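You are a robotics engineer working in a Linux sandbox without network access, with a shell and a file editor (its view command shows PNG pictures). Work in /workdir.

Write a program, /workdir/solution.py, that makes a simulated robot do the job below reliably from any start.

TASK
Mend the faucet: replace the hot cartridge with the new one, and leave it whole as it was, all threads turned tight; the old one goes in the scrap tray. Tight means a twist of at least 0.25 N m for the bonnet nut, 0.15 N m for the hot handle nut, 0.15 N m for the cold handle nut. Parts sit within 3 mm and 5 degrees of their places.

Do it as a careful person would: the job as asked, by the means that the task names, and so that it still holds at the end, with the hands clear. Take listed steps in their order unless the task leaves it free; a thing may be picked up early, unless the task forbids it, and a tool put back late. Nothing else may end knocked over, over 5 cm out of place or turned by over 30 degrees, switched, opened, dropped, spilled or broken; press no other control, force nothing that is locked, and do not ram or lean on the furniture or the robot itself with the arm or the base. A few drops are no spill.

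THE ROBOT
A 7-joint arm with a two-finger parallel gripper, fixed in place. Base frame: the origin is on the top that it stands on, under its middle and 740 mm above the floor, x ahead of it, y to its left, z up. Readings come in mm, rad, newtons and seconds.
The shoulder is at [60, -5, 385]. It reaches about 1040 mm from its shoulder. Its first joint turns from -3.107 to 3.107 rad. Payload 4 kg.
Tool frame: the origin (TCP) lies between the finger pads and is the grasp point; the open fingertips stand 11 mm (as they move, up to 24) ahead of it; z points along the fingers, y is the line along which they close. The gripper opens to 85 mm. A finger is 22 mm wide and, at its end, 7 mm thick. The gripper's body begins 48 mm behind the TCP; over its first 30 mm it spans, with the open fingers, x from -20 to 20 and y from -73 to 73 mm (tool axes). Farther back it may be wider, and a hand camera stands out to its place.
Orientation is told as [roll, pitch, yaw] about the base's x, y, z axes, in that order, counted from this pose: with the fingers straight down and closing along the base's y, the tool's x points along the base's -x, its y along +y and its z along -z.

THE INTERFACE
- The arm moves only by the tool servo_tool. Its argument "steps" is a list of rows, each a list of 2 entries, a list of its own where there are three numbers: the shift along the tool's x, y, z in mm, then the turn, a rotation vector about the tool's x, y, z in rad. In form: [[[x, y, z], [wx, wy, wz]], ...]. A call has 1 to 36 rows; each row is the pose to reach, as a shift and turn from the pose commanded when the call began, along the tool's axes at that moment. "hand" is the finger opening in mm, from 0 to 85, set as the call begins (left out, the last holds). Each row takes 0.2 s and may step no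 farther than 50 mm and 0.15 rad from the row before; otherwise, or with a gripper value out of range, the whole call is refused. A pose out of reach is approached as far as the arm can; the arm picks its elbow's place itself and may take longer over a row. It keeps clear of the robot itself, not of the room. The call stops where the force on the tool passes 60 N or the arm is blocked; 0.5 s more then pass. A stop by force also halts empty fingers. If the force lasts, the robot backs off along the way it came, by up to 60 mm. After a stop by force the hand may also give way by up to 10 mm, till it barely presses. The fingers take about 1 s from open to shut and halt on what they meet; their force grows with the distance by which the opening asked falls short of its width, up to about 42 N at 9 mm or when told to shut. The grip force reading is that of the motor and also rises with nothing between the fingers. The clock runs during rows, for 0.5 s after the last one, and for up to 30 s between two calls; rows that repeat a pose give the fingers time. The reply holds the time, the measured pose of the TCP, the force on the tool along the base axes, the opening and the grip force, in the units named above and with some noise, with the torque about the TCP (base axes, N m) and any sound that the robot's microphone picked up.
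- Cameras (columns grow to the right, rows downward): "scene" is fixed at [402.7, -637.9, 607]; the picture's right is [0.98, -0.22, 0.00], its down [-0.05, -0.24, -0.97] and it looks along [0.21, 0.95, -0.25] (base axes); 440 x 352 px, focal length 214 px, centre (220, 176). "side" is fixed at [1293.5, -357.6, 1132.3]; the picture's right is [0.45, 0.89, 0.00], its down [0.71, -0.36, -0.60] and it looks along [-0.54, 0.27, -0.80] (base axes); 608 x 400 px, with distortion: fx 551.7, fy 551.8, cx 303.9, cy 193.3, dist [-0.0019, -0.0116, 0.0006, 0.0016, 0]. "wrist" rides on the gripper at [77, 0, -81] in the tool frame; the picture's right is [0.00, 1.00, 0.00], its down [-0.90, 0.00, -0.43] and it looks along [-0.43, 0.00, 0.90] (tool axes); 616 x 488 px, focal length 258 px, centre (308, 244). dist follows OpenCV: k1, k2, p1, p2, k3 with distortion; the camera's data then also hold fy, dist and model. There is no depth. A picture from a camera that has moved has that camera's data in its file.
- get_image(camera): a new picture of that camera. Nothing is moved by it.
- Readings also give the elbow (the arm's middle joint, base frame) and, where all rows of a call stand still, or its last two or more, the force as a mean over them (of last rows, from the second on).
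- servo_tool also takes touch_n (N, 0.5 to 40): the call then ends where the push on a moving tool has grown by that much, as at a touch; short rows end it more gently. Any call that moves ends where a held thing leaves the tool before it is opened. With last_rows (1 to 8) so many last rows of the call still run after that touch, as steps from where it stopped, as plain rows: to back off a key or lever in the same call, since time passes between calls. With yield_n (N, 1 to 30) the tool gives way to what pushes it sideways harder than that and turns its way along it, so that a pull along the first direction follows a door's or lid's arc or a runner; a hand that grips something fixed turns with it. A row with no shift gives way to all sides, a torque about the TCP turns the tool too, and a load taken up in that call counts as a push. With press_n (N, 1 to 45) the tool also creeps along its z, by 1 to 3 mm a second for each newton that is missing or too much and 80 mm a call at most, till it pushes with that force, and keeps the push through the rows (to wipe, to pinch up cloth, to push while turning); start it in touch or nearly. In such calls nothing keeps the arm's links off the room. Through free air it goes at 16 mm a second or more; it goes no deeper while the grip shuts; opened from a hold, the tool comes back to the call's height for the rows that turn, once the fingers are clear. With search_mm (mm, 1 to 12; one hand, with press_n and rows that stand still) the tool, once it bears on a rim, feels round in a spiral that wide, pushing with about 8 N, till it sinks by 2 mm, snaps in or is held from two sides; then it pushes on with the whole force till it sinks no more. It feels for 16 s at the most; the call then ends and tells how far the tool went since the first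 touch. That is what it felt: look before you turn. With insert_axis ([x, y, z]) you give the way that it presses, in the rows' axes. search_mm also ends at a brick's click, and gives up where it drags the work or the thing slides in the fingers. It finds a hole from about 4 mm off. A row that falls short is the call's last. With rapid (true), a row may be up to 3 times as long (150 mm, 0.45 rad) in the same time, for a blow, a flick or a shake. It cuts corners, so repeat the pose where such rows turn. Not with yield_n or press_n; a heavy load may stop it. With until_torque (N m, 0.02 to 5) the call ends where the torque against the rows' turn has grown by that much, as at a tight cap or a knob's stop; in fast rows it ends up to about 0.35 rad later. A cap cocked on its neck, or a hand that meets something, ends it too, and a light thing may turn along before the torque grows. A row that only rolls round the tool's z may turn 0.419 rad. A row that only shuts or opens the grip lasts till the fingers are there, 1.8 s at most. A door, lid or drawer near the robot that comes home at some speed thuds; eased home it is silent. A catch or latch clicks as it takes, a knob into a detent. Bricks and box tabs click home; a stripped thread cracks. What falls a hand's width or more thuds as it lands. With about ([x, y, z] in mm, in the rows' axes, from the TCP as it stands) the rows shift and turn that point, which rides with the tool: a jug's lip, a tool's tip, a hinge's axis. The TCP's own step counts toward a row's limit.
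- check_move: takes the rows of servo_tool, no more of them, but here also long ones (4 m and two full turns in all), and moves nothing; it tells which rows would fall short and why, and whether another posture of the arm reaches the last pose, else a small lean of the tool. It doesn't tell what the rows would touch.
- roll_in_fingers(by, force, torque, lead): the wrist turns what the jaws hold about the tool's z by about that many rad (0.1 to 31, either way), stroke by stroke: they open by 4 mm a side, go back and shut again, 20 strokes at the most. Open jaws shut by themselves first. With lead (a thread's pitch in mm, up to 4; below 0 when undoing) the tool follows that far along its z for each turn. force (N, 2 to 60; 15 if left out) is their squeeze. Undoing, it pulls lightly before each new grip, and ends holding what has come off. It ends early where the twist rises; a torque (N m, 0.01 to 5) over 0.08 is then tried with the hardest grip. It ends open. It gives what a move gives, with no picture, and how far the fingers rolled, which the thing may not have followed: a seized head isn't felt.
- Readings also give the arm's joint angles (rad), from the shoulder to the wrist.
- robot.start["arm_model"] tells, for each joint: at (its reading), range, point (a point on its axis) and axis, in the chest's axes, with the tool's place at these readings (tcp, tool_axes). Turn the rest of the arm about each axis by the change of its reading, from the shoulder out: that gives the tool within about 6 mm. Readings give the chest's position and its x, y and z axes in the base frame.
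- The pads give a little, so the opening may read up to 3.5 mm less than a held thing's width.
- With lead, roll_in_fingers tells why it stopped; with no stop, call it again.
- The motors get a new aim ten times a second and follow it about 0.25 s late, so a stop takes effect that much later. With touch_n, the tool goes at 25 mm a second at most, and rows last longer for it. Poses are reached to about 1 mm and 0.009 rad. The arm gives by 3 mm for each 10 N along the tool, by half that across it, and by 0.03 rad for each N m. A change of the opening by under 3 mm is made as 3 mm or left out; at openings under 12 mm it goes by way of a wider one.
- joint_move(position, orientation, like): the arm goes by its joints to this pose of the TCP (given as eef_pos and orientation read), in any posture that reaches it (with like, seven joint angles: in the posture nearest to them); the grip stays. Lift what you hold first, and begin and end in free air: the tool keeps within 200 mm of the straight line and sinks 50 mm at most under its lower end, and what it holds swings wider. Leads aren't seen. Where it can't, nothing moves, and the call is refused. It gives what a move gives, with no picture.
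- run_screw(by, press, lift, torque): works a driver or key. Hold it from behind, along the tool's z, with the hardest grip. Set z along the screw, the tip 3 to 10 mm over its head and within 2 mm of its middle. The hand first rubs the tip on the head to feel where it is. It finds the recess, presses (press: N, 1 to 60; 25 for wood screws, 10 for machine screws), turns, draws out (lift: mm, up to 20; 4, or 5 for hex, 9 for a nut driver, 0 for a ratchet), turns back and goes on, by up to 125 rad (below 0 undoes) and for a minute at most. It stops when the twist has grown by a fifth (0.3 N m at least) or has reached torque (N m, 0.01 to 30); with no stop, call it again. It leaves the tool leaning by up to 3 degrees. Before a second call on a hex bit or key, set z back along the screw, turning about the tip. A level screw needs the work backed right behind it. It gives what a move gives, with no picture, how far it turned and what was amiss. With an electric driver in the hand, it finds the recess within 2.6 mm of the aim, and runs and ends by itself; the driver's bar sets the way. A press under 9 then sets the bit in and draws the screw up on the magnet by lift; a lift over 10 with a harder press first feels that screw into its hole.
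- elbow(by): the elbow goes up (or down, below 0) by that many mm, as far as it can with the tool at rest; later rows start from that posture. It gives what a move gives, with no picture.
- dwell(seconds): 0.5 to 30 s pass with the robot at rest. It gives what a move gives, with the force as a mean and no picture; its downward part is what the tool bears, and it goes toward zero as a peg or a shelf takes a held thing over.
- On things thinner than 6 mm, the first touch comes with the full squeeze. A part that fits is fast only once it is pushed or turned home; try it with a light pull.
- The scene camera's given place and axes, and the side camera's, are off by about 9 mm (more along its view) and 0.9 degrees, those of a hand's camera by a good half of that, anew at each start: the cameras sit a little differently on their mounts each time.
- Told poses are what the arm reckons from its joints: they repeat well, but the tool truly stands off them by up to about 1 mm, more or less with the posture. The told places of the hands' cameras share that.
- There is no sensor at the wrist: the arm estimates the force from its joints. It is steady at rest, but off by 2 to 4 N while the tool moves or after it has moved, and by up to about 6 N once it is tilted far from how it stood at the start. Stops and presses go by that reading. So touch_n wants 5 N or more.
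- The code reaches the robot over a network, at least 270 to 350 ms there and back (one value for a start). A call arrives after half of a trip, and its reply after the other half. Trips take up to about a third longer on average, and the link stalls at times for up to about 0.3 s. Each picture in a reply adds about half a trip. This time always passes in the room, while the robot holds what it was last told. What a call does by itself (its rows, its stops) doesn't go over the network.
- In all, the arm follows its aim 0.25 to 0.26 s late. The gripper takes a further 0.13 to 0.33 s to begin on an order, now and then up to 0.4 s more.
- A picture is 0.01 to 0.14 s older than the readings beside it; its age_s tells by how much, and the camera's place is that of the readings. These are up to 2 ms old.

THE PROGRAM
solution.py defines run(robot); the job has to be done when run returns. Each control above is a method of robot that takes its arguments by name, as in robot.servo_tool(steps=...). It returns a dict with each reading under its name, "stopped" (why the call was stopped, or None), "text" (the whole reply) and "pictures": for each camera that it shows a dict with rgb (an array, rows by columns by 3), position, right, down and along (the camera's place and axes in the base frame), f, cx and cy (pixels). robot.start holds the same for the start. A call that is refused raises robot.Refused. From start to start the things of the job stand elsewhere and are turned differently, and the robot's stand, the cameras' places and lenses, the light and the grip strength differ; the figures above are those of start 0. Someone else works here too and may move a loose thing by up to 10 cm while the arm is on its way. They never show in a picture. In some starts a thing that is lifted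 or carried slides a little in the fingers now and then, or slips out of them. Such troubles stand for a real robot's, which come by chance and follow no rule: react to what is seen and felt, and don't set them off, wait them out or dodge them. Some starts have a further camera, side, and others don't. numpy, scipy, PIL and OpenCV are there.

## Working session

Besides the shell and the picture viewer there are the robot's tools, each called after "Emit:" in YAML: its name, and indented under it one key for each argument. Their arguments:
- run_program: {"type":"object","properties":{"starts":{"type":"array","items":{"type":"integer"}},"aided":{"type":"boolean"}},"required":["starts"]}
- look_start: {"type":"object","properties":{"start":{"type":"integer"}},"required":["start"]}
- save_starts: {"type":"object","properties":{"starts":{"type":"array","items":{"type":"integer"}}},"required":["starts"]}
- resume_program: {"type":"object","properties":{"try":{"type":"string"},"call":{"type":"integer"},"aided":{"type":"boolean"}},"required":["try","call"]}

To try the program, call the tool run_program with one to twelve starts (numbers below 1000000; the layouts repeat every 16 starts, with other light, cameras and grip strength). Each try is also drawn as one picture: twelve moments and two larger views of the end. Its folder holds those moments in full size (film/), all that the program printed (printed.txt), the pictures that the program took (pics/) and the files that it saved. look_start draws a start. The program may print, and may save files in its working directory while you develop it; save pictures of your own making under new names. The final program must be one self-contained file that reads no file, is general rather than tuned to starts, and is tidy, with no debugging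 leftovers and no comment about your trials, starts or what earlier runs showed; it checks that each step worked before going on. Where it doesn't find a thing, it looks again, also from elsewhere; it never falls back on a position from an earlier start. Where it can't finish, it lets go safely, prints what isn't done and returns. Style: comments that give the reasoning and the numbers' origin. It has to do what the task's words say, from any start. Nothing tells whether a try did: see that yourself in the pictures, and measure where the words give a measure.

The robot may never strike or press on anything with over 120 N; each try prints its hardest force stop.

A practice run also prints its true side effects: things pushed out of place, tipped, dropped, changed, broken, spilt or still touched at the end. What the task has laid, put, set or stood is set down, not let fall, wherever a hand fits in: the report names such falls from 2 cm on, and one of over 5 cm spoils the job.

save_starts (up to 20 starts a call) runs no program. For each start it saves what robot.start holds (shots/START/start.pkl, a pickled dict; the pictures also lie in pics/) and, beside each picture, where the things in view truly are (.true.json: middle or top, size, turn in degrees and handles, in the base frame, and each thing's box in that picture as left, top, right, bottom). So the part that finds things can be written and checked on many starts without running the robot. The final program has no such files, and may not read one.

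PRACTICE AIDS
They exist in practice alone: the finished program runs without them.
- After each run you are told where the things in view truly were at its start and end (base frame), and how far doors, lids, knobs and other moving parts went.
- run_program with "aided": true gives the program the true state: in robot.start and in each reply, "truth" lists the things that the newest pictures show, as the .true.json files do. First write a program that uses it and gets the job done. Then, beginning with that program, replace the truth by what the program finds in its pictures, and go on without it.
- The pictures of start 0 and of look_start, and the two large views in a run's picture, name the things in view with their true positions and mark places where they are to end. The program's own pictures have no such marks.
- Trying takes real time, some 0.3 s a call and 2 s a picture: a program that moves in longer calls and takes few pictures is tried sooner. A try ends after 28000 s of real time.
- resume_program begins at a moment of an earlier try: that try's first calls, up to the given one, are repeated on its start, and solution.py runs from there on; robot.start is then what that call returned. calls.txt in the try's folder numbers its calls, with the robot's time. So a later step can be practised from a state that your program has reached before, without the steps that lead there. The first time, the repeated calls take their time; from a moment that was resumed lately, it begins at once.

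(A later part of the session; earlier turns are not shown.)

```bash
cd /workdir && cat src/c_world.py
```

```text
# ------------------------------------------------------------------------------------------ things

# The faucet's frame stands on the table under the hot valve; x points to the cold one, y away from
# the spout. The sizes of the faucet, its parts, the tray and the leaflet are measured on the things.
VALVE_SPACING = 202.0
DISC_HEIGHT = 142.0
DISC_RADIUS = 8.2
HOT_DISC, COLD_DISC = vec(0, 0, DISC_HEIGHT), vec(VALVE_SPACING, 0, DISC_HEIGHT)
BORE_TOP, STEM_TOP = 78.0, 135.0
TRAY_HALF, TRAY_FLOOR, TRAY_RIM = vec(75, 60), 4.0, 28.0
LEAFLET_HALF, LEAFLET_TOP, LEAFLET_DEPTH = 210.0, vec(0, 134, 265), 200.0


@dataclass(frozen=True, eq=False)
class Part:
    """A part of the hot valve, turned round its z axis. Its frame is at the middle of its foot."""
    name: str
    seat: float          # height of the foot in the whole faucet
    profile: tuple       # (radius, height) of its edges, from the rim of the lower hole to that of the upper
    paints: tuple        # (colour, radius, height) of rings on its coloured faces
    tips: float          # height of the fingertips over the foot when it is gripped from above,
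    width: float         # and the opening then
    waist: float         # height of the middle of its widest stretch, where it is gripped when it has fallen
    rests: tuple         # the tilts, in degrees, of the faces that it can rest on
    spoke: tuple = ()    # profile of the four spokes, if it has any
    flutes: int = 0      # how many lines along its side stand for its flutes in a picture
    lead: float = 0.0    # pitch of the thread
    tight: float = 0.0   # the task's twist for it, N m

    @property
    def height(self):
        return self.profile[-1][1]

    @property
    def middle(self):
        return self.height / 2 * UP

    @property
    def radius(self):
        return self.spoke[-1][1] if self.spoke else max(radius for radius, _ in self.profile)

    @property
    def size(self):
        """How far it reaches from its middle."""
        return max(self.radius, self.height / 2)

    @cached_property
    def pieces(self):
        """The turned bodies that it is made of: (frame, profile)."""
        ways = ring(1, 4) if self.spoke else []
        return [(upright([0, 0, 0]), np.array(self.profile))] + [
            (Pose(self.middle, rot(swing(UP, way))), np.array(self.spoke)) for way in ways]

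    @cached_property
    def points(self):
        return np.vstack([frame.out(ring(radius, 16, z)) for frame, profile in self.pieces for radius, z in profile])

    def contains(self, points):
        """Which points lie inside it, by more than the few tenths that keep its own edges outside."""
        inside = False
        for frame, profile in self.pieces:
            x, y, z = np.moveaxis(frame.into(points), -1, 0)
            radius = np.interp(z, profile[:, 1], profile[:, 0]) - 0.4
            inside |= (np.hypot(x, y) < radius) & (z > profile[0, 1] + 0.3) & (z < profile[-1, 1] - 0.3)
        return inside

    def solids(self, place):
        steps = [((self.radius, 0), (0, self.height))] if self.spoke else zip(self.profile, self.profile[1:])
        return [post(place, 0, 0, max(r0, r1), z0, z1) for (r0, z0), (r1, z1) in steps if z1 > z0]

    def resting(self, attitude, spot):
        """Its place in this attitude, with its middle over the spot and its lowest point level with it."""
        return Pose(spot - attitude @ self.middle * [1, 1, 0] - (self.points @ attitude[2]).min() * UP, attitude)

    @cached_property
    def attitudes(self):
        """The ways that it can come to rest, upright first, so finely stepped that its ends move by 6 mm."""
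        yaws = np.arange(0, TURN / 4 if self.spoke else TURN, 6 / self.size)
        return [rot(yaw * UP) @ rot([0, np.radians(tilt), 0])
                for tilt in self.rests for yaw in (yaws if self.spoke or tilt % 180 else [0])]


NUT = Part("handle nut", 128, ((3.1, 0), (11.8, 0), (12.1, 11.3), (9, 14), (DISC_RADIUS, 14)),
           (("scarlet", 7.6, 14), ("scarlet", 6, 14), ("grey", 7.5, 0)),
           tips=2.5, width=25, waist=7, rests=(0, 90, 180), flutes=16, lead=0.8, tight=0.15)
HANDLE = Part("cross handle", 114, ((5, 0), (9.8, 0), (9.8, 14), (4.1, 14)), (),
              tips=2.8, width=31, waist=7, rests=(0,), spoke=((3.7, 10), (3.7, 21), (5, 23), (5, 27), (3, 30)))
BELL = Part("trim bell", 55, ((19.8, 0), (24, 0), (23.2, 39.5), (11.2, 52), (10.5, 55), (7.1, 55)),
            (("black", 8, 0), ("black", 15, 0)), tips=23, width=48, waist=22, rests=(0, 91, 134, 180))
BONNET = Part("bonnet nut", 64, ((15, 0), (19.2, 0), (17, 29), (6.9, 29)),
              (("brass", 17, 0), ("brass", 18.6, 8), ("brass", 17.7, 20), ("brass", 12, 29)),
              tips=14, width=38.5, waist=13, rests=(0, 94, 180), lead=1.5, tight=0.25)
NEW = Part("new cartridge", 56,
           ((11, 0), (11, 18), (11, 26.5), (11, 33), (6.1, 33), (6.1, 57), (3.8, 57), (3.8, 69), (2.5, 69), (2.5, 78.5)),
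           (("white", 11, 12), ("scarlet", 11, 21), ("scarlet", 11, 23.5), ("white", 8.6, 33), ("brass", 6.1, 41),
            ("brass", 6.1, 50), ("brass", 3.8, 63)), tips=38, width=12.8, waist=22, rests=(0, 90))
OLD = replace(NEW, name="old cartridge", paints=(("green", 11, 30), ("green", 6.1, 45), ("green", 3.8, 63)))
COVERS = (NUT, HANDLE, BELL, BONNET)


class Solid(namedtuple("Solid", "pose half radius height")):
    """A prism that stands on its pose. Its base is a rectangle of these half sides, grown by the radius."""

    @property
    def top(self):
        return self.pose.p[2] + self.height

    def points(self, margin):
        xs, ys = np.outer(self.half, np.linspace(-1, 1, 5))
        core = np.array(list(product(xs, ys, np.linspace(0, self.height, 4))))
        return self.pose.out(core[:, None] + ring(self.radius + margin, 12)).reshape(-1, 3)

    def distance(self, points):
        local = self.pose.into(points)
        beside = abs(local[..., :2]) - self.half
        flat = np.linalg.norm(np.maximum(beside, 0), axis=-1) + np.minimum(beside.max(axis=-1), 0) - self.radius
        tall = abs(local[..., 2] - self.height / 2) - self.height / 2
        return np.hypot(np.maximum(flat, 0), np.maximum(tall, 0)) + np.minimum(np.maximum(flat, tall), 0)


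def post(frame, x, y, radius, foot, top):
    return Solid(frame @ upright([x, y, foot]), np.zeros(2), radius, top - foot)


def block(frame, xs, ys, zs):
    corner = upright([np.mean(xs), np.mean(ys), zs[0]])
    return Solid(frame @ corner, vec(xs[1] - xs[0], ys[1] - ys[0]) / 2, 0.0, zs[1] - zs[0])


TABLE = block(upright([0, 0, 0]), (-2000, 2000), (-2000, 2000), (-40, 0))
ROBOT_STAND = block(upright([0, 0, 0]), (-150, 165), (-150, 270), (0, 105))


def deck_board(faucet):
    return block(faucet, (-48, 250), (-50, 50), (39, 53))


def faucet_solids(faucet):
    """All of the faucet that stays in place."""
    middle = VALVE_SPACING / 2
    return [deck_board(faucet),
            block(faucet, (-48, -30), (-50, 50), (0, 40)),             # the deck's legs,
            block(faucet, (232, 250), (-50, 50), (0, 40)),
            block(faucet, (-78, -48), (-20, 20), (0, 6)),              # and the tabs that bolt them down
            block(faucet, (250, 280), (-20, 20), (0, 6)),
            post(faucet, 0, 0, 26, 0, 55),                             # the hot valve's body
            post(faucet, 0, 0, 18, 55, 76),
            post(faucet, VALVE_SPACING, 0, 30, 0, DISC_HEIGHT),        # the cold valve
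            post(faucet, middle, 0, 26, 0, 64),                        # the spout's foot, riser, run and outlet
            post(faucet, middle, 0, 14, 64, 150),
            Solid(faucet @ upright([middle, -50, 128]), vec(0, 47), 11, 34),
            post(faucet, middle, -97, 13, 94, 150)]


def wall_shelf(faucet):
    return block(faucet, (-2000, 2000), (385, 600), (760, 1200))


def tray_floor(tray):
    return block(tray, *np.outer(TRAY_HALF, [-1, 1]), (0, TRAY_FLOOR))


def tray_solids(tray):
    (x, y), wall = TRAY_HALF, 6
    sides = [((-x, -x + wall), (-y, y)), ((x - wall, x), (-y, y)), ((-x, x), (-y, -y + wall)), ((-x, x), (y - wall, y))]
    return [block(tray, xs, ys, (0, TRAY_RIM)) for xs, ys in sides]


def leaflet_solids(leaflet):
    """The leaning sheet, and the room behind it that its stand takes. The frame is on its lower edge."""
    span = (-LEAFLET_HALF, LEAFLET_HALF)
    sheet = leaflet @ Pose(np.zeros(3), rot(swing(UP, unit(LEAFLET_TOP))))
    return [block(sheet, span, (0, 60), (-30, np.linalg.norm(LEAFLET_TOP))),
            block(leaflet, span, (60, LEAFLET_DEPTH), (0, 120))]


PAD_HALF = 11.0
# A part that is tilted by less than this stands; one that is within this of half a turn stands on its head.
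STANDING = 0.25


def on_end(place):
    return not STANDING < place.tilt < np.pi - STANDING


def hand_boxes(opening):
    """Boxes (x, y and z ranges in the tool frame) round the fingers, the palm, the cameras and the wrist."""
    y, z = opening / 2, tip_lead(opening)
    finger = [((-PAD_HALF, PAD_HALF), (y, y + 8), (z - 10, z)),
              ((-PAD_HALF, PAD_HALF), (y, y + 14), (z - 30, z - 10)),
              ((-14, 14), (y, y + 20), (z - 42, z - 30)),
              ((-20, 20), (y - 3, y + 32), (z - 70, z - 42)),
              ((-20, 20), (20, max(y + 32, 66)), (-95, -55))]
    return (finger + [(xs, (-ys[1], -ys[0]), zs) for xs, ys, zs in finger]
            + [((-38, 38), (-43, 43), (-130, -58)), ((60, 112), (-22, 22), (-118, -68)),
               ((-58, 89), (-48, 48), (-175, -122)), ((-48, 48), (-48, 48), (-330, -175))])


@lru_cache
def hand_points(opening):
    """Points on those boxes: 7 mm apart on the pads, and coarser with the distance from the TCP."""
    clouds = []
    for box in hand_boxes(opening):
        spacing = 7 + 0.12 * max(-box[2][1], 0)
        axes = [np.linspace(low, high, int((high - low) / spacing) + 2) for low, high in box]
        grid = np.stack(np.meshgrid(*axes), axis=-1)
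        surface = np.ones(grid.shape[:3], bool)
        surface[1:-1, 1:-1, 1:-1] = False
        clouds.append(grid[surface])
    return np.vstack(clouds)


def clearance(solids, poses, points):
    """The least distance to any solid of points that ride on these poses."""
    cloud = np.vstack([pose.out(points) for pose in poses])
    return min(solid.distance(cloud).min() for solid in solids)


class Grip(namedtuple("Grip", "part held width")):
    """How the pads have a part: its frame in the tool's, and the opening then."""

    @property
    def opening(self):
        """The opening on the way to it: 12 mm to spare on each side."""
        return round(self.width + 24)

    @property
    def body(self):
        return self.held.out(self.part.points)

    @property
    def way_in(self):
        """From this far back the fingertips are 12 mm short of the part."""
        return tip_lead(self.width) - self.body[:, 2].min() + 12


def grip_on(part, place, R, aside=0.0, higher=0.0, next_up=UP):
    """The tool's pose with the axes R on a part, and the grip.

    The pads reach 6 mm past the grip's point on the part's axis. The fingertips' corners stay off what the
    part rests on now, and off what it will rest on once the direction next_up has been turned upward.
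    """
    standing = place.tilt < STANDING
    point, width, gap = ((part.tips + higher + 6, part.width, part.tips + higher) if standing
                         else (part.waist, max(2 * part.radius, part.width), 2.5))
    point, body = place.out(point * UP), place.out(part.points)

    def fingertips(offset):
        tips = point - R @ [offset, 0, -6]
        for up in (UP, next_up):
            tips += up * max((body @ up).min() + gap + PAD_HALF * abs(R[:, 0] @ up) - tips @ up, 0)
        return tips

    def inset(tips):
        x, _, z = (tips - point) @ R
        return round(min(z, PAD_HALF - abs(x)), 1)

    # Leaning pads come lowest with one corner, so that is where they get most of a low part.
    tips = max((fingertips(aside + shift) for shift in ((0,) if standing else (0, 3, -3, 6, -6))), key=inset)
    pose = leaned_into_reach(Pose(tips - tip_lead(width) * R[:, 2], R))
    return pose, Grip(part, pose.inverse() @ place, width)
```

```bash
cd /workdir && cat src/d_vision.py
```

```text
# ------------------------------------------------------------------------------------------ vision

class View:
    """One wrist picture. The camera's told place is corrected by the error of its mount."""

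    def __init__(self, picture, tool, opening, mount_error):
        self.rgb = picture["rgb"].astype(np.float32)
        self.tool, self.opening = tool, opening
        axes = np.column_stack([picture[name] for name in ("right", "down", "along")])
        self.told = Pose(np.array(picture["position"], float), Rotation.from_matrix(axes).as_matrix())
        self.camera = self.told @ mount_error
        self.blurs = {}
        self.focal = picture["f"]
        self.centre = vec(picture["cx"], picture["cy"]) - 0.5

    def project(self, points, camera=None):
        local = (camera or self.camera).into(points)
        return self.centre + self.focal * local[..., :2] / np.maximum(local[..., 2:], 1e-3)

    def sample(self, image, points):
        """The image where it shows these points; NaN beyond its border."""
        pixels = self.project(points).astype(np.float32)
        if not pixels.size:
            return np.zeros(pixels.shape[:-1] + image.shape[2:])
        flat = pixels.reshape(-1, pixels.shape[-2], 2)
        values = cv2.remap(np.float32(image), flat, None, cv2.INTER_LINEAR, borderValue=(np.nan,) * 4)
        return values.reshape(pixels.shape[:-1] + image.shape[2:])

    def blot(self, image, bodies):
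        """The image with NaN where it shows these convex bodies, each given by its points."""
        image = np.array(image, np.float32)
        for points in bodies:
            pixels = self.project(points[self.camera.into(points)[:, 2] > 3])
            if len(pixels):
                cv2.fillConvexPoly(image, cv2.convexHull(pixels.round().astype(np.int32)), np.nan)
        return image

    @cached_property
    def clear(self):
        """1 where the picture shows the room, NaN where the hand may hide it."""
        boxes = hand_boxes(self.opening)[:-3]
        return self.blot(np.ones(self.rgb.shape[:2]), [self.tool.out(list(product(*box))) for box in boxes])

    def share(self, amount):
        """A colour difference as a share of the brightness, so that shade does not change it."""
        return amount / (self.rgb.sum(axis=2) + 30)

    @cached_property
    def red(self):
        """About 0.45 on red paint, 0 on white, metal and wood, whose green lies midway from red to blue."""
        r, g, b = np.moveaxis(self.rgb, 2, 0)
        return np.maximum(self.share(r - g - abs(g - b)), 0)

    @cached_property
    def blue(self):
        return np.maximum(self.share(self.rgb[..., 2] - self.rgb[..., 0]), 0)

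    @cached_property
    def warmth(self):
        """Red over blue, scaled so that the wood, which fills most of a picture, has 1 under any cast."""
        smooth = cv2.GaussianBlur(self.rgb, (0, 0), 0.7) + 12
        warmth = np.log(smooth[..., 0] / smooth[..., 2]) * self.clear
        return warmth / max(np.nanpercentile(warmth, 65), 0.2)

    @cached_property
    def light(self):
        """Brightness, scaled so that the wood has 1."""
        light = self.rgb.mean(axis=2)
        return light / np.median(light[self.warmth > 0.8])

    @cached_property
    def grey(self):
        return ramp(self.warmth, 0.8, 0.55)

    @cached_property
    def white(self):
        return self.grey * ramp(self.light, 0.65, 0.95)

    @cached_property
    def black(self):
        return self.grey * ramp(self.light, 0.95, 0.65)

    @cached_property
    def flush(self):
        """Red over green, scaled so that the wood has 1."""
        smooth = cv2.GaussianBlur(self.rgb, (0, 0), 0.7) + 12
        flush = np.log(smooth[..., 0] / smooth[..., 1]) * self.clear
        return flush / max(np.median(flush[self.warmth > 0.8]), 0.08)

    @cached_property
    def scarlet(self):
        return ramp(self.flush, 1.6, 2.4)

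    @cached_property
    def brass(self):
        return ramp(self.warmth, 1.45, 1.85) * ramp(self.red, 0.3, 0.2)

    @cached_property
    def green(self):
        return ramp(self.flush, 0.6, 0.3) * ramp(self.warmth, 0.4, 0.6)

    @cached_property
    def edges(self):
        """Each pixel's edge as a vector at twice its angle, so that light to dark equals dark to light.

        Its length is a half at a change of 4 % a pixel, which is well over the wood's grain, and 1 at most.
        """
        logs = np.log(cv2.GaussianBlur(self.rgb, (0, 0), 0.8) + 15)
        dx, dy = (cv2.Sobel(logs, -1, *order) / 8 for order in ((1, 0), (0, 1)))
        doubled = np.dstack([(dx * dx - dy * dy).mean(axis=2), (2 * dx * dy).mean(axis=2)])
        size = np.linalg.norm(doubled, axis=2, keepdims=True) + 1e-12
        return doubled / (size + 0.04 * np.sqrt(size))

    def blurred_edges(self, pixels):
        if pixels not in self.blurs:
            edges = cv2.GaussianBlur(self.edges, (0, 0), pixels) if pixels else self.edges
            self.blurs[pixels] = edges * self.clear[..., None]
        return self.blurs[pixels]

    @cached_property
    def clutter(self):
        """Strong edges, less most of those that all run one way, as a shadow's border does."""
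        size = np.linalg.norm(self.edges, axis=2, keepdims=True) + 1e-9
        strong = ramp(size, 0.4, 0.7)
        aligned = np.linalg.norm(cv2.GaussianBlur(self.edges / size * strong, (0, 0), 5), axis=2)
        share = aligned / (cv2.GaussianBlur(strong, (0, 0), 5) + 1e-6)
        return strong[..., 0] * (1 - 0.7 * share ** 2) * self.clear


def ramp(values, zero, one):
    return np.clip((values - zero) / (one - zero), 0, 1)


def level_grid(centre, half, step):
    """Points on a level square round the centre, as rows by columns by 3."""
    offsets = np.arange(-half, half + step / 2, step)
    return centre + np.stack([*np.meshgrid(offsets, offsets), np.zeros((len(offsets),) * 2)], axis=-1)


def peaks(scores, spacing, floor, count):
    """Indices of the highest local maxima above the floor, best first."""
    found = np.argwhere((scores == ndimage.maximum_filter(scores, spacing)) & (scores > floor))
    return [tuple(index) for index in sorted(found, key=lambda index: -scores[tuple(index)])[:count]]


def find_discs(view, colour, near, within):
    """Centres of the coloured index discs, taken to be level with the point near, best first."""
    grid = level_grid(near, within + 14, 1.0)
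    patch = np.nan_to_num(view.sample(colour, grid))
    distance = np.linalg.norm(level_grid(np.zeros(3), 14, 1.0), axis=2)
    inside, outside = distance < DISC_RADIUS, (distance > DISC_RADIUS + 2) & (distance < 14)
    scores = cv2.filter2D(patch, -1, inside / inside.sum() - 2 * outside / outside.sum())
    centres = [fit_disc(view, colour, grid[index]) for index in peaks(scores, 15, 0.05, 4)]
    return [centre for centre in centres if centre is not None and np.linalg.norm(centre - near) < within]


def fit_disc(view, colour, centre):
    """The centre of the circle where the colour ends, or None if that is no circle of the right size."""
    spokes, radii = ring(1.0, 36), np.arange(5.5, 12, 0.1)
    for _ in range(3):
        profiles = np.nan_to_num(view.sample(colour, centre + spokes[:, None] * radii[:, None]))
        ends = radii[ndimage.gaussian_filter1d(profiles, 5, axis=1, order=1).argmin(axis=1)]
        design = np.column_stack([spokes[:, :2], np.ones(len(spokes))])
        fit = optimize.least_squares(lambda x: design @ x - ends, [0, 0, DISC_RADIUS], loss="cauchy", f_scale=0.3)
        centre = centre + vec(*fit.x[:2], 0)
    is_round = np.median(abs(fit.fun)) < 0.4
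    return centre if is_round and abs(fit.x[2] - DISC_RADIUS) < 1.1 else None


def spot_faucet(view):
    """Frames of the faucet that this picture allows: a red and a blue disc, the valves' distance apart."""
    below = vec(*view.camera.p[:2], DISC_HEIGHT)
    hots, colds = (find_discs(view, colour, below, 550) for colour in (view.red, view.blue))
    return [upright(hot * [1, 1, 0], np.arctan2(*(cold - hot)[1::-1])) for hot in hots for cold in colds
            if abs(np.linalg.norm(cold - hot) - VALVE_SPACING) < 14]


def calibrate(sightings, faucet):
    """Fits the camera's mount and the faucet's frame to sightings of the discs: (view, disc, pixel).

    Returns both, and the median miss in pixels. The mount is told to be off by about 5 mm and 0.01 rad.
    """
    def unpack(x):
        return Pose(x[:3] * 5, rot(x[3:6] * 0.01)), upright(vec(x[6], x[7], 0), x[8])

    def misses(x):
        error, frame = unpack(x)
        seen = [view.project(frame.out(disc), view.told @ error) - pixel for view, disc, pixel in sightings]
        return np.r_[np.ravel(seen), 0.4 * x[:6]]

    fit = optimize.least_squares(misses, np.r_[np.zeros(6), faucet.p[:2], faucet.yaw], loss="soft_l1")
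    return *unpack(fit.x), np.median(abs(fit.fun[:-6]))


def spread(points, places):
    """The points of a thing at each of its possible places, given as rows of x, y and yaw."""
    x, y, yaw = places.T[:, :, None]
    cos, sin = np.cos(yaw), np.sin(yaw)
    return np.stack([x + cos * points[:, 0] - sin * points[:, 1], y + sin * points[:, 0] + cos * points[:, 1],
                     np.broadcast_to(points[:, 2], (len(places), len(points)))], axis=-1)


def climb(score, start, steps, rounds=4, count=5):
    """The best parameters near the start, on ever finer grids, and their score."""
    offsets = np.array(list(product(*[np.linspace(-step, step, count) for step in steps])))
    for scale in 0.5 ** np.arange(rounds):
        scores = score(start + offsets * scale)
        start = start + offsets[scores.argmax()] * scale
    return start, scores.max()


def fit_patch(views, colour, frame, border, xs, ys, yaws):
    """Finds a thing of one colour by its border: points on it, and the ways outward from them.

    The grids are in the frame. The score is the colour's mean step across the border in the picture
    that shows it best, so a border half out of sight scores a half at most.
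    """
    def steps(places, width):
        sides = [frame.out(spread(border[0] + side * width * border[1], places)) for side in (-1, 1)]
        seen = [[view.sample(getattr(view, colour), points) for points in sides] for view in views]
        return np.array([np.nan_to_num(inner - outer).mean(axis=1) for inner, outer in seen])

    places, spacing = np.array(list(product(xs, ys, yaws))), [grid[1] - grid[0] for grid in (xs, ys, yaws)]
    start = places[np.concatenate([steps(part, spacing[0]).sum(axis=0) for part in np.array_split(places, 20)]).argmax()]
    best, _ = climb(lambda near: sum(steps(near, width).sum(axis=0) for width in (2, 5, 10)), start, spacing)
    return frame @ upright([*best[:2], 0], best[2]), steps(best[None], 6).max()


def polygon_border(corners, count):
    """Points along the lines from corner to corner, and the ways to their right within the polygon's plane."""
    corners = np.array(corners, float)
    normal = unit(np.cross(corners[1] - corners[0], corners[2] - corners[1]))
    shares = np.linspace(0.08, 0.92, count)[:, None]
    lines = list(zip(corners, corners[1:]))
    return (np.vstack([a + shares * (b - a) for a, b in lines]),
            np.repeat([unit(np.cross(b - a, normal)) for a, b in lines], count, axis=0))


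def find_tray(views, near, within):
    (x, y), z = TRAY_HALF - 2, TRAY_RIM - 6
    border = polygon_border([(x, y, z), (-x, y, z), (-x, -y, z), (x, -y, z), (x, y, z)], 6)
    grid = np.arange(-within, within + 1, 16.0)
    tray, score = fit_patch(views, "black", upright(near), border, grid, grid, np.arange(0, np.pi, np.pi / 12))
    return tray, score


def find_leaflet(views, faucet):
    """The leaflet leans behind the faucet and faces it; its lower edge and the foot of its sides are sought."""
    foot, rise = vec(LEAFLET_HALF, 0, 0), 0.5 * LEAFLET_TOP
    border = polygon_border([rise - foot, -foot, foot, rise + foot], 9)
    leaflet, score = fit_patch(views, "white", faucet, border, np.arange(-400, 601, 16.0), np.arange(60, 420, 16.0),
                               np.arange(-0.6, 0.61, 0.08))
    return leaflet, score


def find_table_edge(views, faucet):
    """How far the table reaches in front of the faucet: the one line there that all pictures agree on."""
    xs, ys = np.arange(-200, 500, 5.0), np.arange(-75, -400, -1.0)
    grid = faucet.out(np.stack([*np.meshgrid(xs, ys), np.zeros((len(ys), len(xs)))], axis=-1))
    strips = np.array([view.sample(view.light * view.clear, grid) for view in views])
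    slopes = np.nan_to_num(np.clip(strips[:, :-6] - strips[:, 6:], -0.15, 0.15)).sum(axis=(0, 2))
    return ys[3 + abs(slopes).argmax()]


def outline(part, eye, spacing):
    """The edges of a part that an eye in its frame sees: points, and the piece of line that each stands for."""
    points, lines = [], []
    for frame, profile in part.pieces:
        x, y, z = frame.into(eye)
        rims = profile[profile[:, 0] > 3] if frame.axis[2] > 0.5 else []
        own = [ring(radius, int(TURN * radius / spacing) + 4, height) for radius, height in rims]
        ways = [np.cross(UP, rim) * TURN / len(rim) for rim in own]
        for (r0, z0), (r1, z1) in zip(profile, profile[1:]):
            # A cone's flank is seen edge on where its normal is square to the line of sight.
            cosine = (r0 + (r1 - r0) * (z - z0) / (z1 - z0)) / (np.hypot(x, y) + 1e-9) if z1 > z0 else 1
            count = int(np.hypot(r1 - r0, z1 - z0) / spacing) + 1
            flanks = np.arctan2(y, x) + vec(-1, 1) * np.arccos(cosine) if abs(cosine) < 1 else []
            for angle in [*flanks, *np.linspace(0, TURN, part.flutes * (z1 > z0 + 5), endpoint=False)]:
                a, b = (vec(r * np.cos(angle), r * np.sin(angle), h) for r, h in ((r0, z0), (r1, z1)))
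                own.append(a + np.outer(np.arange(0.5, count), b - a) / count)
                ways.append(np.tile((b - a) / count, (count, 1)))
        points += [frame.out(piece) for piece in own]
        lines += [piece @ frame.R.T for piece in ways]
    points, lines = np.vstack(points), np.vstack(lines)
    seen = in_sight(part, points, eye)
    return points[seen], lines[seen]


def in_sight(part, points, eye):
    ways = unit(eye - points)[:, None] * vec(1.5, 3, 5, 8, 12, 17, 24, 33, 45)[:, None]
    return ~part.contains(points[:, None] + ways).any(axis=1)


def unhidden(points, eye, solids):
    seen = np.ones(len(points), bool)
    for solid in solids:
        way = points[:, None] + (eye - points)[:, None] * np.linspace(0.15, 0.9, 16)[:, None] ** 2
        seen &= solid.distance(way).min(axis=1) > 0
    return seen


class Sketch:
    """What one picture would show of a part at a place, for scoring small motions of the part.

    A motion is a row of six: a shift, and a turn about the part's middle.
    """

    def __init__(self, view, part, place, solids=(), spacing=2.0):
        self.view, self.pivot = view, place.out(part.middle)
        eye = place.into(view.camera.p)
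        points, lines = outline(part, eye, spacing)
        drawn = view.project(place.out(points + lines)) - view.project(place.out(points))
        self.scale = view.focal / max(view.camera.into(self.pivot)[2], 1)
        self.whole = np.linalg.norm(drawn, axis=1).sum() / self.scale
        seen = unhidden(place.out(points), view.camera.p, solids)
        self.points, drawn = place.out(points[seen]), drawn[seen]
        self.lengths = np.linalg.norm(drawn, axis=1) / self.scale
        doubled = 2 * np.arctan2(drawn[:, 1], drawn[:, 0])
        self.normals = -np.column_stack([np.cos(doubled), np.sin(doubled)])
        rings = [(colour, ring(radius, 12, height)) for colour, radius, height in part.paints]
        rings = [(colour, place.out(dots[in_sight(part, dots, eye)])) for colour, dots in rings]
        self.paints = [(getattr(view, colour), dots[unhidden(dots, view.camera.p, solids)]) for colour, dots in rings]

    def sample(self, image, points, motions):
        turns = Rotation.from_rotvec(motions[:, 3:]).as_matrix()
        moved = (points - self.pivot) @ turns.transpose(0, 2, 1) + (self.pivot + motions[:, :3])[:, None]
        return self.view.sample(image, moved)

    def edge_hits(self, motions, blur):
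        image = self.view.blurred_edges(min(round(blur * self.scale), 6))
        return (self.sample(image, self.points, motions) * self.normals).sum(axis=2)

    def score(self, motions, blur):
        """Evidence for the part, in mm of matched outline.

        What is in the picture but does not match counts against it. A dot of colour weighs as much as 2 mm.
        """
        score = np.nan_to_num(self.edge_hits(motions, blur) - 0.15 / (1 + blur)) @ self.lengths
        for image, dots in self.paints:
            score += 2 * np.nan_to_num(self.sample(image, dots, motions) - 0.35).sum(axis=1)
        return score

    def tally(self):
        """The length of outline that is matched, that is in the picture, and that there is."""
        hits = self.edge_hits(np.zeros((1, 6)), 0)[0]
        shown = np.isfinite(hits)
        return hits[shown] @ self.lengths[shown], self.lengths[shown].sum(), self.whole


Fit = namedtuple("Fit", "place score agreement shown")
NO_FIT = Fit(None, 0.0, 0.0, 0.0)


def freedoms(shifts=(), turns=()):
    return np.array([np.r_[shift, 0, 0, 0] for shift in shifts] + [np.r_[0, 0, 0, turn] for turn in turns])


def refine(views, part, place, free, solids=()):
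    """Moves the place within the freedoms, rows of motions that span the search, to fit the pictures."""
    for blur, share in ((2, 1), (1, 0.4), (0, 0.15)):
        sketches = [Sketch(view, part, place, solids) for view in views]
        best, score = climb(lambda mix: sum(sketch.score(mix @ free, blur) for sketch in sketches),
                            np.zeros(len(free)), np.full(len(free), share), 3, 5 if len(free) < 5 else 3)
        motion, pivot = best @ free, sketches[0].pivot
        place = Pose(pivot + motion[:3] + rot(motion[3:]) @ (place.p - pivot), rot(motion[3:]) @ place.R)
    matched, shown, whole = np.sum([Sketch(view, part, place, solids).tally() for view in views], axis=0)
    return Fit(place, score, matched / max(shown, 1), shown / whole)


def shows_underside(views, handle):
    """The handle's hole is 8.5 wide on top, and chamfered to about 10 below."""
    spokes, radii, widths = ring(1.0, 36), np.arange(2, 7.5, 0.1), []
    for view in views:
        profiles = view.sample(view.light * view.clear, handle.out(spokes[:, None] * radii[:, None] + HANDLE.height * UP))
        off_face = abs(profiles - profiles[:, -8:].mean(axis=1, keepdims=True))
        ends = np.where(off_face > 0.45 * np.median(off_face[:, :8]), radii, 0).max(axis=1)
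        widths += [np.percentile(ends[:18] + ends[18:], 75)] if ends.all() else []
    return bool(widths) and np.median(widths) > 9.25


def odd_spots(views, grid, top, size, solids):
    """Where on a top the pictures show clutter of this size that no solid accounts for: (strength, spot)."""
    level = top.top
    bodies = [np.maximum(solid.points(4), [-np.inf, -np.inf, level]) for solid in solids if solid.top > level + 1]
    seen = np.array([view.sample(view.blot(view.clutter, bodies), grid + (level + size) * UP) for view in views])
    blur = (3 + size / 2) / np.linalg.norm(grid[0, 1] - grid[0, 0])
    amount, weight = (ndimage.gaussian_filter(layers.sum(axis=0), blur) for layers in (np.nan_to_num(seen), 1.0 * np.isfinite(seen)))
    density = amount / (weight + 0.5) * (top.distance(grid + level * UP) < 1)
    return [(density[index], grid[index] + (level + size) * UP) for index in peaks(density, 11, 0.02, 12)]


def views_of(views, point, solids):
    """The three nearest pictures that show the room round the point."""
    probes = point + ring(12, 6)
    showing = [view for view in views
               if (np.isfinite(view.sample(view.clear, probes)) & unhidden(probes, view.camera.p, solids)).any()]
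    return sorted(showing, key=lambda view: np.linalg.norm(view.camera.p - point))[:3]


def scan(views, part, spot, top, solids):
    """The three likeliest places of the part on a top, within about its own size of the spot."""
    shifts, thickness = level_grid(np.zeros(3), 12 + 3 * (part.size // 5), 3.0).reshape(-1, 3), min(part.radius, part.height / 2)
    room = np.min([solid.distance(spot + shifts + thickness * UP) for solid in solids], axis=0)
    shifts = shifts[(top.distance(spot + shifts) < 1) & (room > thickness - 5)]
    options = []
    for attitude in part.attitudes if len(shifts) and views else []:
        # The outline changes little over so short a way, so one sketch serves for all the shifts.
        place = part.resting(attitude, spot)
        scores = sum(Sketch(view, part, place, spacing=4).score(freedoms(shifts), 1.5) for view in views)
        options.append((scores.max(), place.shifted(shifts[scores.argmax()])))
    return [place for _, place in sorted(options, key=lambda option: -option[0])[:3]]
```

```bash
cd /workdir && ls dev && cat dev/mk.sh dev/dev.py dev/t8.py dev/t6.py dev/lib.py dev/tail.py dev/sub.py dev/log.py; ls runs | tail -8
```

```text
base.py
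dev.py
geo.py
lib.py
log.py
mk.sh
mont.py
rounds.py
sheet.py
sub.py
t1.py
t2.py
t3.py
t4.py
t5.py
t6.py
t7.py
t8.py
tail.py
truth.py
#!/bin/sh
cd /workdir && cat src/*.py dev/log.py dev/dev.py dev/$1.py > solution.py && python3 -m py_compile solution.py && echo built $1
NAMES={NUT:'hot handle nut',HANDLE:'cross handle',BELL:'trim bell',BONNET:'bonnet nut',OLD:'hot cartridge',NEW:'new cartridge'}
import time as _time
VERBOSE=False
def r1(x): return np.round(np.asarray(x,float),1).tolist()
LAST=[None]
_refine=refine
def refine(views,part,*a,**k):
    LAST[0]=_refine(views,part,*a,**k); return LAST[0]
class LogBench(Bench):
    def identify(self,views,part,guesses):
        LAST[0]=fit=super().identify(views,part,guesses)
        if fit.place: LOG[-1].setdefault('fits',[]).append((part.name,len(views),tuple(fit.place),*fit[1:]))
        self.last=fit
        return fit
Bench=LogBench
class Dev(Job):
    def __init__(self,robot):
        super().__init__(robot); JOB.append(self)
    def truth(self,part,near):
        c=[t for t in self.arm.robot.truth or [] if t['name']==NAMES[part]]
        return min(c,key=lambda t:np.linalg.norm(np.array(t['centre'])-near)) if c else None
    def say(self,tag,part,place,always=False,extra=''):
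        mid=place.out(part.middle); t=self.truth(part,mid); tilt=round(np.degrees(place.tilt))
        LOG[-1].setdefault('notes',[]).append((tag,part.name,tuple(place),extra))
        if t is None:
            if always: print(' ',self.arm.robot.n,tag,part.name,np.round(mid).tolist(),'t',tilt,extra)
        elif always or VERBOSE or np.linalg.norm(t['centre']-mid)>2.5 or abs(t['tilt']-tilt)>3:
            print(' ',self.arm.robot.n,tag,part.name,'off',np.round(t['centre']-mid).tolist(),'t',t['tilt'],'vs',tilt,extra)
    def look(self):
        v=super().look()
        LOG[-1].update(places={p.name:tuple(x) for p,x in self.bench.places.items()} if self.bench else {},
                       grip=(self.grip.part.name,tuple(self.grip.held),self.grip.width) if self.grip else None)
        return v
    def look_round(self,point,distance):
        views=super().look_round(point,distance); LOG[-1]['round']=(self.lost.name,point,distance); return views
    lost=NEW
    def search(self,part,near):
        self.lost=part; super().search(part,near)
    def track(self,part):
        n=self.arm.robot.n; ok=super().track(part); f=self.bench.last
        if ok: self.say('track',part,self.bench.places[part],f.agreement<0.33,f'{f.agreement:.2f} shown {f.shown:.2f}')
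        else: print(' ',n+1,'TRACK LOST',part.name,[round(float(x),2) for x in LOG[n]['fits'][0][3:]])
        return ok
    def examine(self,part,guess):
        self.lost=part; ok=super().examine(part,guess); f=self.bench.last
        self.say('examine' if ok else 'EXAMINE NO',part,self.bench.places.get(part,f.place or guess),not ok or self.arm.robot.n>40 or f.agreement<0.4,f'{f.agreement:.2f} {f.score:.0f}')
        return ok
    def put_on(self,part):
        super().put_on(part)
        gap=(self.arm.pose@self.grip.held).p[2]-part.seat-part.lead*4-15*(part is NEW)
        if abs(gap)>2: print(' ',self.arm.robot.n,'on',part.name,round(gap,1))
    def check_grip(self):
        try: super().check_grip()
        finally:
            place=self.arm.pose@self.grip.held; d=(LAST[0].place.p-place.p)@self.arm.pose.R[:,0]
            self.say('in hand',self.grip.part,place,abs(d)>0.7 or LAST[0].agreement<0.3,f'moved {d:.1f} {LAST[0].agreement:.2f}')
    def park(self):
        t0=(self.arm.aim@self.grip.held).tilt
        if t0>0.2: print(' ',self.arm.robot.n,'park',self.grip.part.name,round(np.degrees(t0)),'->',round(np.degrees(Pose(0,self.rest).tilt)))
        super().park()
JOB=[]; _run=run; Job=Dev
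def run(robot):
    try: _run(Logged(robot))
    finally:
        print('calls',JOB[-1].arm.robot.n,'cpu',round(_time.process_time())); dump(JOB[-1])
class Exerciser(Dev):
    """drops parts on purpose and stands them up again"""
    def __init__(self,robot):
        super().__init__(robot)
        self.rng=np.random.default_rng(int(abs(robot.start['eef_pos'][0])*10)+SEED)
    def cycle(self,part):
        if part not in self.bench.places: return
        self.todrop=True; t0=self.arm.reply['time']; n0=self.arm.robot.n
        try: self.persist(self.exercise,part)
        except Failure as f:
            print(' ',self.arm.robot.n,'FAILED',part.name,f); self.free_hand(); self.bench.places.pop(part,None)
        print('   cycle',n0,part.name,round(self.arm.reply['time']-t0),'s')
    def exercise(self,part):
        self.take_squarely(part)
        if self.todrop:
            self.todrop=False
            for _ in range(200):
                spot=self.bench.faucet.out([self.rng.uniform(-200,330),self.rng.uniform(*YS),self.rng.uniform(*HIGHS)])
                pose=Pose(spot,facing(spot,self.rng.uniform(-1,1),self.rng.uniform(*LEAN)))
                if in_reach(pose) and 330<stretch(spot)<640 and clearance(self.bench.solids()+[TABLE],[pose],np.vstack([self.grip.body,hand_points(80)]))>15: break
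            self.travel(pose)
            self.arm.loaded=False; self.arm.grip(self.arm.opening+15); self.arm.line(self.arm.aim.raised(30)); self.arm.grip(0); self.arm.loaded=True
            raise Mishap('test drop')
        t=self.truth(part,self.arm.aim.p)
        if t and t['tilt']>5: print('   WRONG WAY UP',t['tilt'])
        self.park(); self.track(part)
    def persist(self,step,*parts):
        if step==self.cycle: return step(*parts)
        return super().persist(step,*parts)
    def search(self,part,near):
        self.budget=4; super().search(part,near)
    def find_in(self,views,part,tried):
        if super().find_in(views,part,tried): return True
        self.budget=getattr(self,'budget',9)-1
        if self.budget<=0: raise Failure('search budget '+str(self.truth(part,self.arm.aim.p)))
        return False
    def steps(self):
        return super().steps()[:4]+[('x',self.cycle,PARTS_[k]) for k in ORDER]
PARTS_=dict(n=NUT,h=HANDLE,b=BELL,o=BONNET,c=NEW)
SEED=0; ORDER='nocbhnocbn'; LEAN=(0.2,0.9); HIGHS=(70,140); YS=(-30,130)
Job=Exerciser
class Dropper(Dev):
    """drops parts on purpose to exercise the recovery"""
    def __init__(self,robot):
        super().__init__(robot)
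        self.rng=np.random.default_rng(int(abs(robot.start['eef_pos'][0])*10)+SEED); self.dropped=set()
    def travel(self,goal):
        if self.grip and self.grip.part not in self.dropped and self.grip.part.name in DROP and np.linalg.norm((goal.p-self.arm.aim.p)[:2])>40:
            part=self.grip.part; self.dropped.add(part)
            points=np.vstack([hand_points(round(self.arm.opening)),self.grip.body])
            rows=self.bench.route(self.arm.aim,goal,points,self.arm.roll)
            far=[i for i,r in enumerate(rows) if self.bench.faucet.into(r.p)[1]>-70 and np.linalg.norm((r.p-self.bench.faucet.p)[:2])>40 and r.p[2]>LOW] or [len(rows)//2]
            k=far[-1] if LATE else int(self.rng.choice(far)); self.arm.glide(rows[:k+1])
            self.arm.line(pulled_into_reach(Pose(self.arm.aim.p+15*UP,self.arm.aim.R@rot([0,self.rng.uniform(*LEAN),0]))))
            print(' ',self.arm.robot.n,'DROP',part.name,np.round(self.bench.faucet.into(self.arm.aim.p)).tolist())
            self.arm.loaded=False; self.arm.grip(self.arm.opening+15); self.arm.grip(0); self.arm.loaded=True
            raise Mishap('test drop')
        super().travel(goal)
SEED=0; DROP=('handle nut','trim bell','bonnet nut','new cartridge','old cartridge','cross handle'); LEAN=(0,0.7); LOW=90; LATE=False
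Job=Dropper
import sys,pickle,glob,os
sys.path.insert(0,'/workdir/dev')
for _f in sorted(glob.glob('/workdir/src/*.py')): exec(compile(open(_f).read(),_f,'exec'))
IDENT=Pose(np.zeros(3),np.eye(3))
def load(run):
    d=pickle.load(open(f'/workdir/runs/{run}/log.pkl','rb')); last=None; out=[]
    M=Pose(*d['mount']) if 'mount' in d else IDENT
    for e in d['log']:
        if 'eef_pos' in e: last=e
        if 'pic' in e and last is not None:
            e['last']=last; out.append(e)
    return (Pose(*d['faucet']) if 'faucet' in d else None),M,out
def tool_of(e): return Pose(np.array(e['eef_pos'],float),Rotation.from_euler('xyz',e['orientation']).as_matrix()@FINGERS_DOWN)
def view_of(e,M):
    p=dict(e['pic']); p['rgb']=cv2.imdecode(p['png'],1); return View(p,tool_of(e['last']),e['last']['opening'],M)
def bgr(v): return np.ascontiguousarray(v.rgb[...,::-1]).astype(np.uint8)
def draw(im,v,pts,c=(0,255,0),r=1,k=1):
    for u in v.project(np.reshape(pts,(-1,3))):
        if np.isfinite(u).all() and abs(u).max()<3000: cv2.circle(im,tuple(int(x*16) for x in (u+.5)*k-.5),int(r*16),c,-1,cv2.LINE_AA,4)
def sheet(ims,cols,out='/tmp/a.png',sc=1):
    ims=[cv2.resize(i,None,fx=sc,fy=sc,interpolation=cv2.INTER_AREA if sc<1 else cv2.INTER_CUBIC) for i in ims]
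    while len(ims)%cols: ims.append(np.zeros_like(ims[0]))
    cv2.imwrite(out,np.vstack([np.hstack(ims[i:i+cols]) for i in range(0,len(ims),cols)]))
PARTS={p.name:p for p in (NUT,HANDLE,BELL,BONNET,OLD,NEW)}
TNAME={'handle nut':'hot handle nut','old cartridge':'hot cartridge'}
def crop(v,part,place,size=260,mm=None,pts=True,also=None):
    c=place.out([0,0,part.height/2]); u=v.project(c); mm=mm or max(part.height,2*part.radius)*1.25+14
    w=max(int(v.focal/v.camera.into(c)[2]*mm),8); k=size/w
    A=np.array([[k,0,size/2-k*u[0]],[0,k,size/2-k*u[1]]]); im=cv2.warpAffine(bgr(v),A,(size,size),flags=cv2.INTER_CUBIC)
    for pl,col in ((also,(0,0,255)),(place if pts else None,(0,255,0))):
        if pl is None: continue
        for q in v.project(Sketch(v,part,pl).points)@A[:,:2].T+A[:,2]: cv2.circle(im,tuple(int(x*16) for x in q),14,col,-1,cv2.LINE_AA,4)
    return im
def truth_of(e,part,near):
    c=[t for t in e.get('truth') or [] if t['name']==TNAME.get(part.name,part.name)]
    return min(c,key=lambda t:np.linalg.norm(np.array(t['centre'])-near)) if c else None
def bench_of(run,e=None):
    d=pickle.load(open(f'/workdir/runs/{run}/log.pkl','rb')); b=Bench(Pose(*d['faucet']))
    b.tray=d['tray'] and Pose(*d['tray']); b.leaflet=d['leaflet'] and Pose(*d['leaflet']); b.table_edge=d['edge']
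    b.seats[HANDLE]=b.places[HANDLE]=Pose(*d['handle'])
    if e is not None and e.get('places'): b.places={PARTS[k]:Pose(*v) for k,v in e['places'].items()}
    return b
import sys,pickle,numpy as np
# tail.py run from to [truth name]
L=pickle.load(open(f'/workdir/runs/{sys.argv[1]}/log.pkl','rb'))['log']
a,b=int(sys.argv[2]),int(sys.argv[3]); name=sys.argv[4] if len(sys.argv)>4 else None
if a<0: a+=len(L)+1; b=len(L)
for e in L[a-1:b]:
    t=[(t['centre'],t['tilt'],t['yaw']) for t in e.get('truth') or [] if t['name']==name]
    if 'eef_pos' in e and len(t)>1: t=[min(t,key=lambda x:np.linalg.norm(np.array(x[0][:2])-e['eef_pos'][:2]))]
    st=[s for s in e['stack'] if s not in('servo','follow','glide','<lambda>','carry','picture')][:2]
    if 'eef_pos' in e: print(e['n'],e['time'],'/'.join(st),e['rows'],e['args'] or '',e['eef_pos'],'F',e['contact_force'],'Tz',e['wrist_torque'][2],'o',e['opening'],*t,(e['stopped'] or '')[:110],e.get('sound',''))
    else: print(e['n'],'pic',e['tag'],*t)
def sub(path, old, new, count=1):
    path='/workdir/src/'+{'a':'a_geometry','b':'b_arm','c':'c_world','d':'d_vision','e':'e_job'}[path]+'.py' if len(path)==1 else path
    s=open(path).read()
    assert old in s, (path, old[:70])
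    open(path,'w').write(s.replace(old,new,count))
def between(path, first, last, new):
    path='/workdir/src/'+{'a':'a_geometry','b':'b_arm','c':'c_world','d':'d_vision','e':'e_job'}[path]+'.py' if len(path)==1 else path
    s=open(path).read(); a=s.index(first); b=s.index(last,a) if last else len(s)
    open(path,'w').write(s[:a]+new+s[b:])


# ---- dev logging
import pickle, inspect
LOG = []
class Logged:
    def __init__(self, robot):
        self._r = robot; self.start = robot.start; self.Refused = robot.Refused; self.truth = robot.start.get('truth'); self.n = 0
    def __getattr__(self, name):
        f = getattr(self._r, name)
        def call(**k):
            r = f(**k); self.n += 1
            if r.get('truth') is not None: self.truth = r['truth']
            st = [s.function for s in inspect.stack(0)[1:9]]
            e = {a: b for a, b in r.items() if a != 'pictures'}
            e.update(n=self.n, call=name, stack=st, args={a: b for a, b in k.items() if a != 'steps'}, rows=len(k.get('steps', [])), tag=TAG[0])
            if r.get('pictures', {}).get('wrist'):
                p = dict(r['pictures']['wrist']); p['png'] = cv2.imencode('.png', p.pop('rgb'))[1]; e['pic'] = p
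            LOG.append(e)
            return r
        return call
TAG = ['']
def dump(job=None):
    extra = {}
    if job is not None and job.bench is not None:
        b = job.bench
        extra = dict(faucet=tuple(b.faucet), mount=tuple(job.mount_error), tray=b.tray and tuple(b.tray), leaflet=b.leaflet and tuple(b.leaflet), edge=b.table_edge, handle=tuple(b.seats[HANDLE]))
    pickle.dump(dict(log=LOG, **extra), open('log.pkl', 'wb'))
026_start36
026_start4
027_start4
028_start13
028_start20
028_start4
029_start12
029_start2
```

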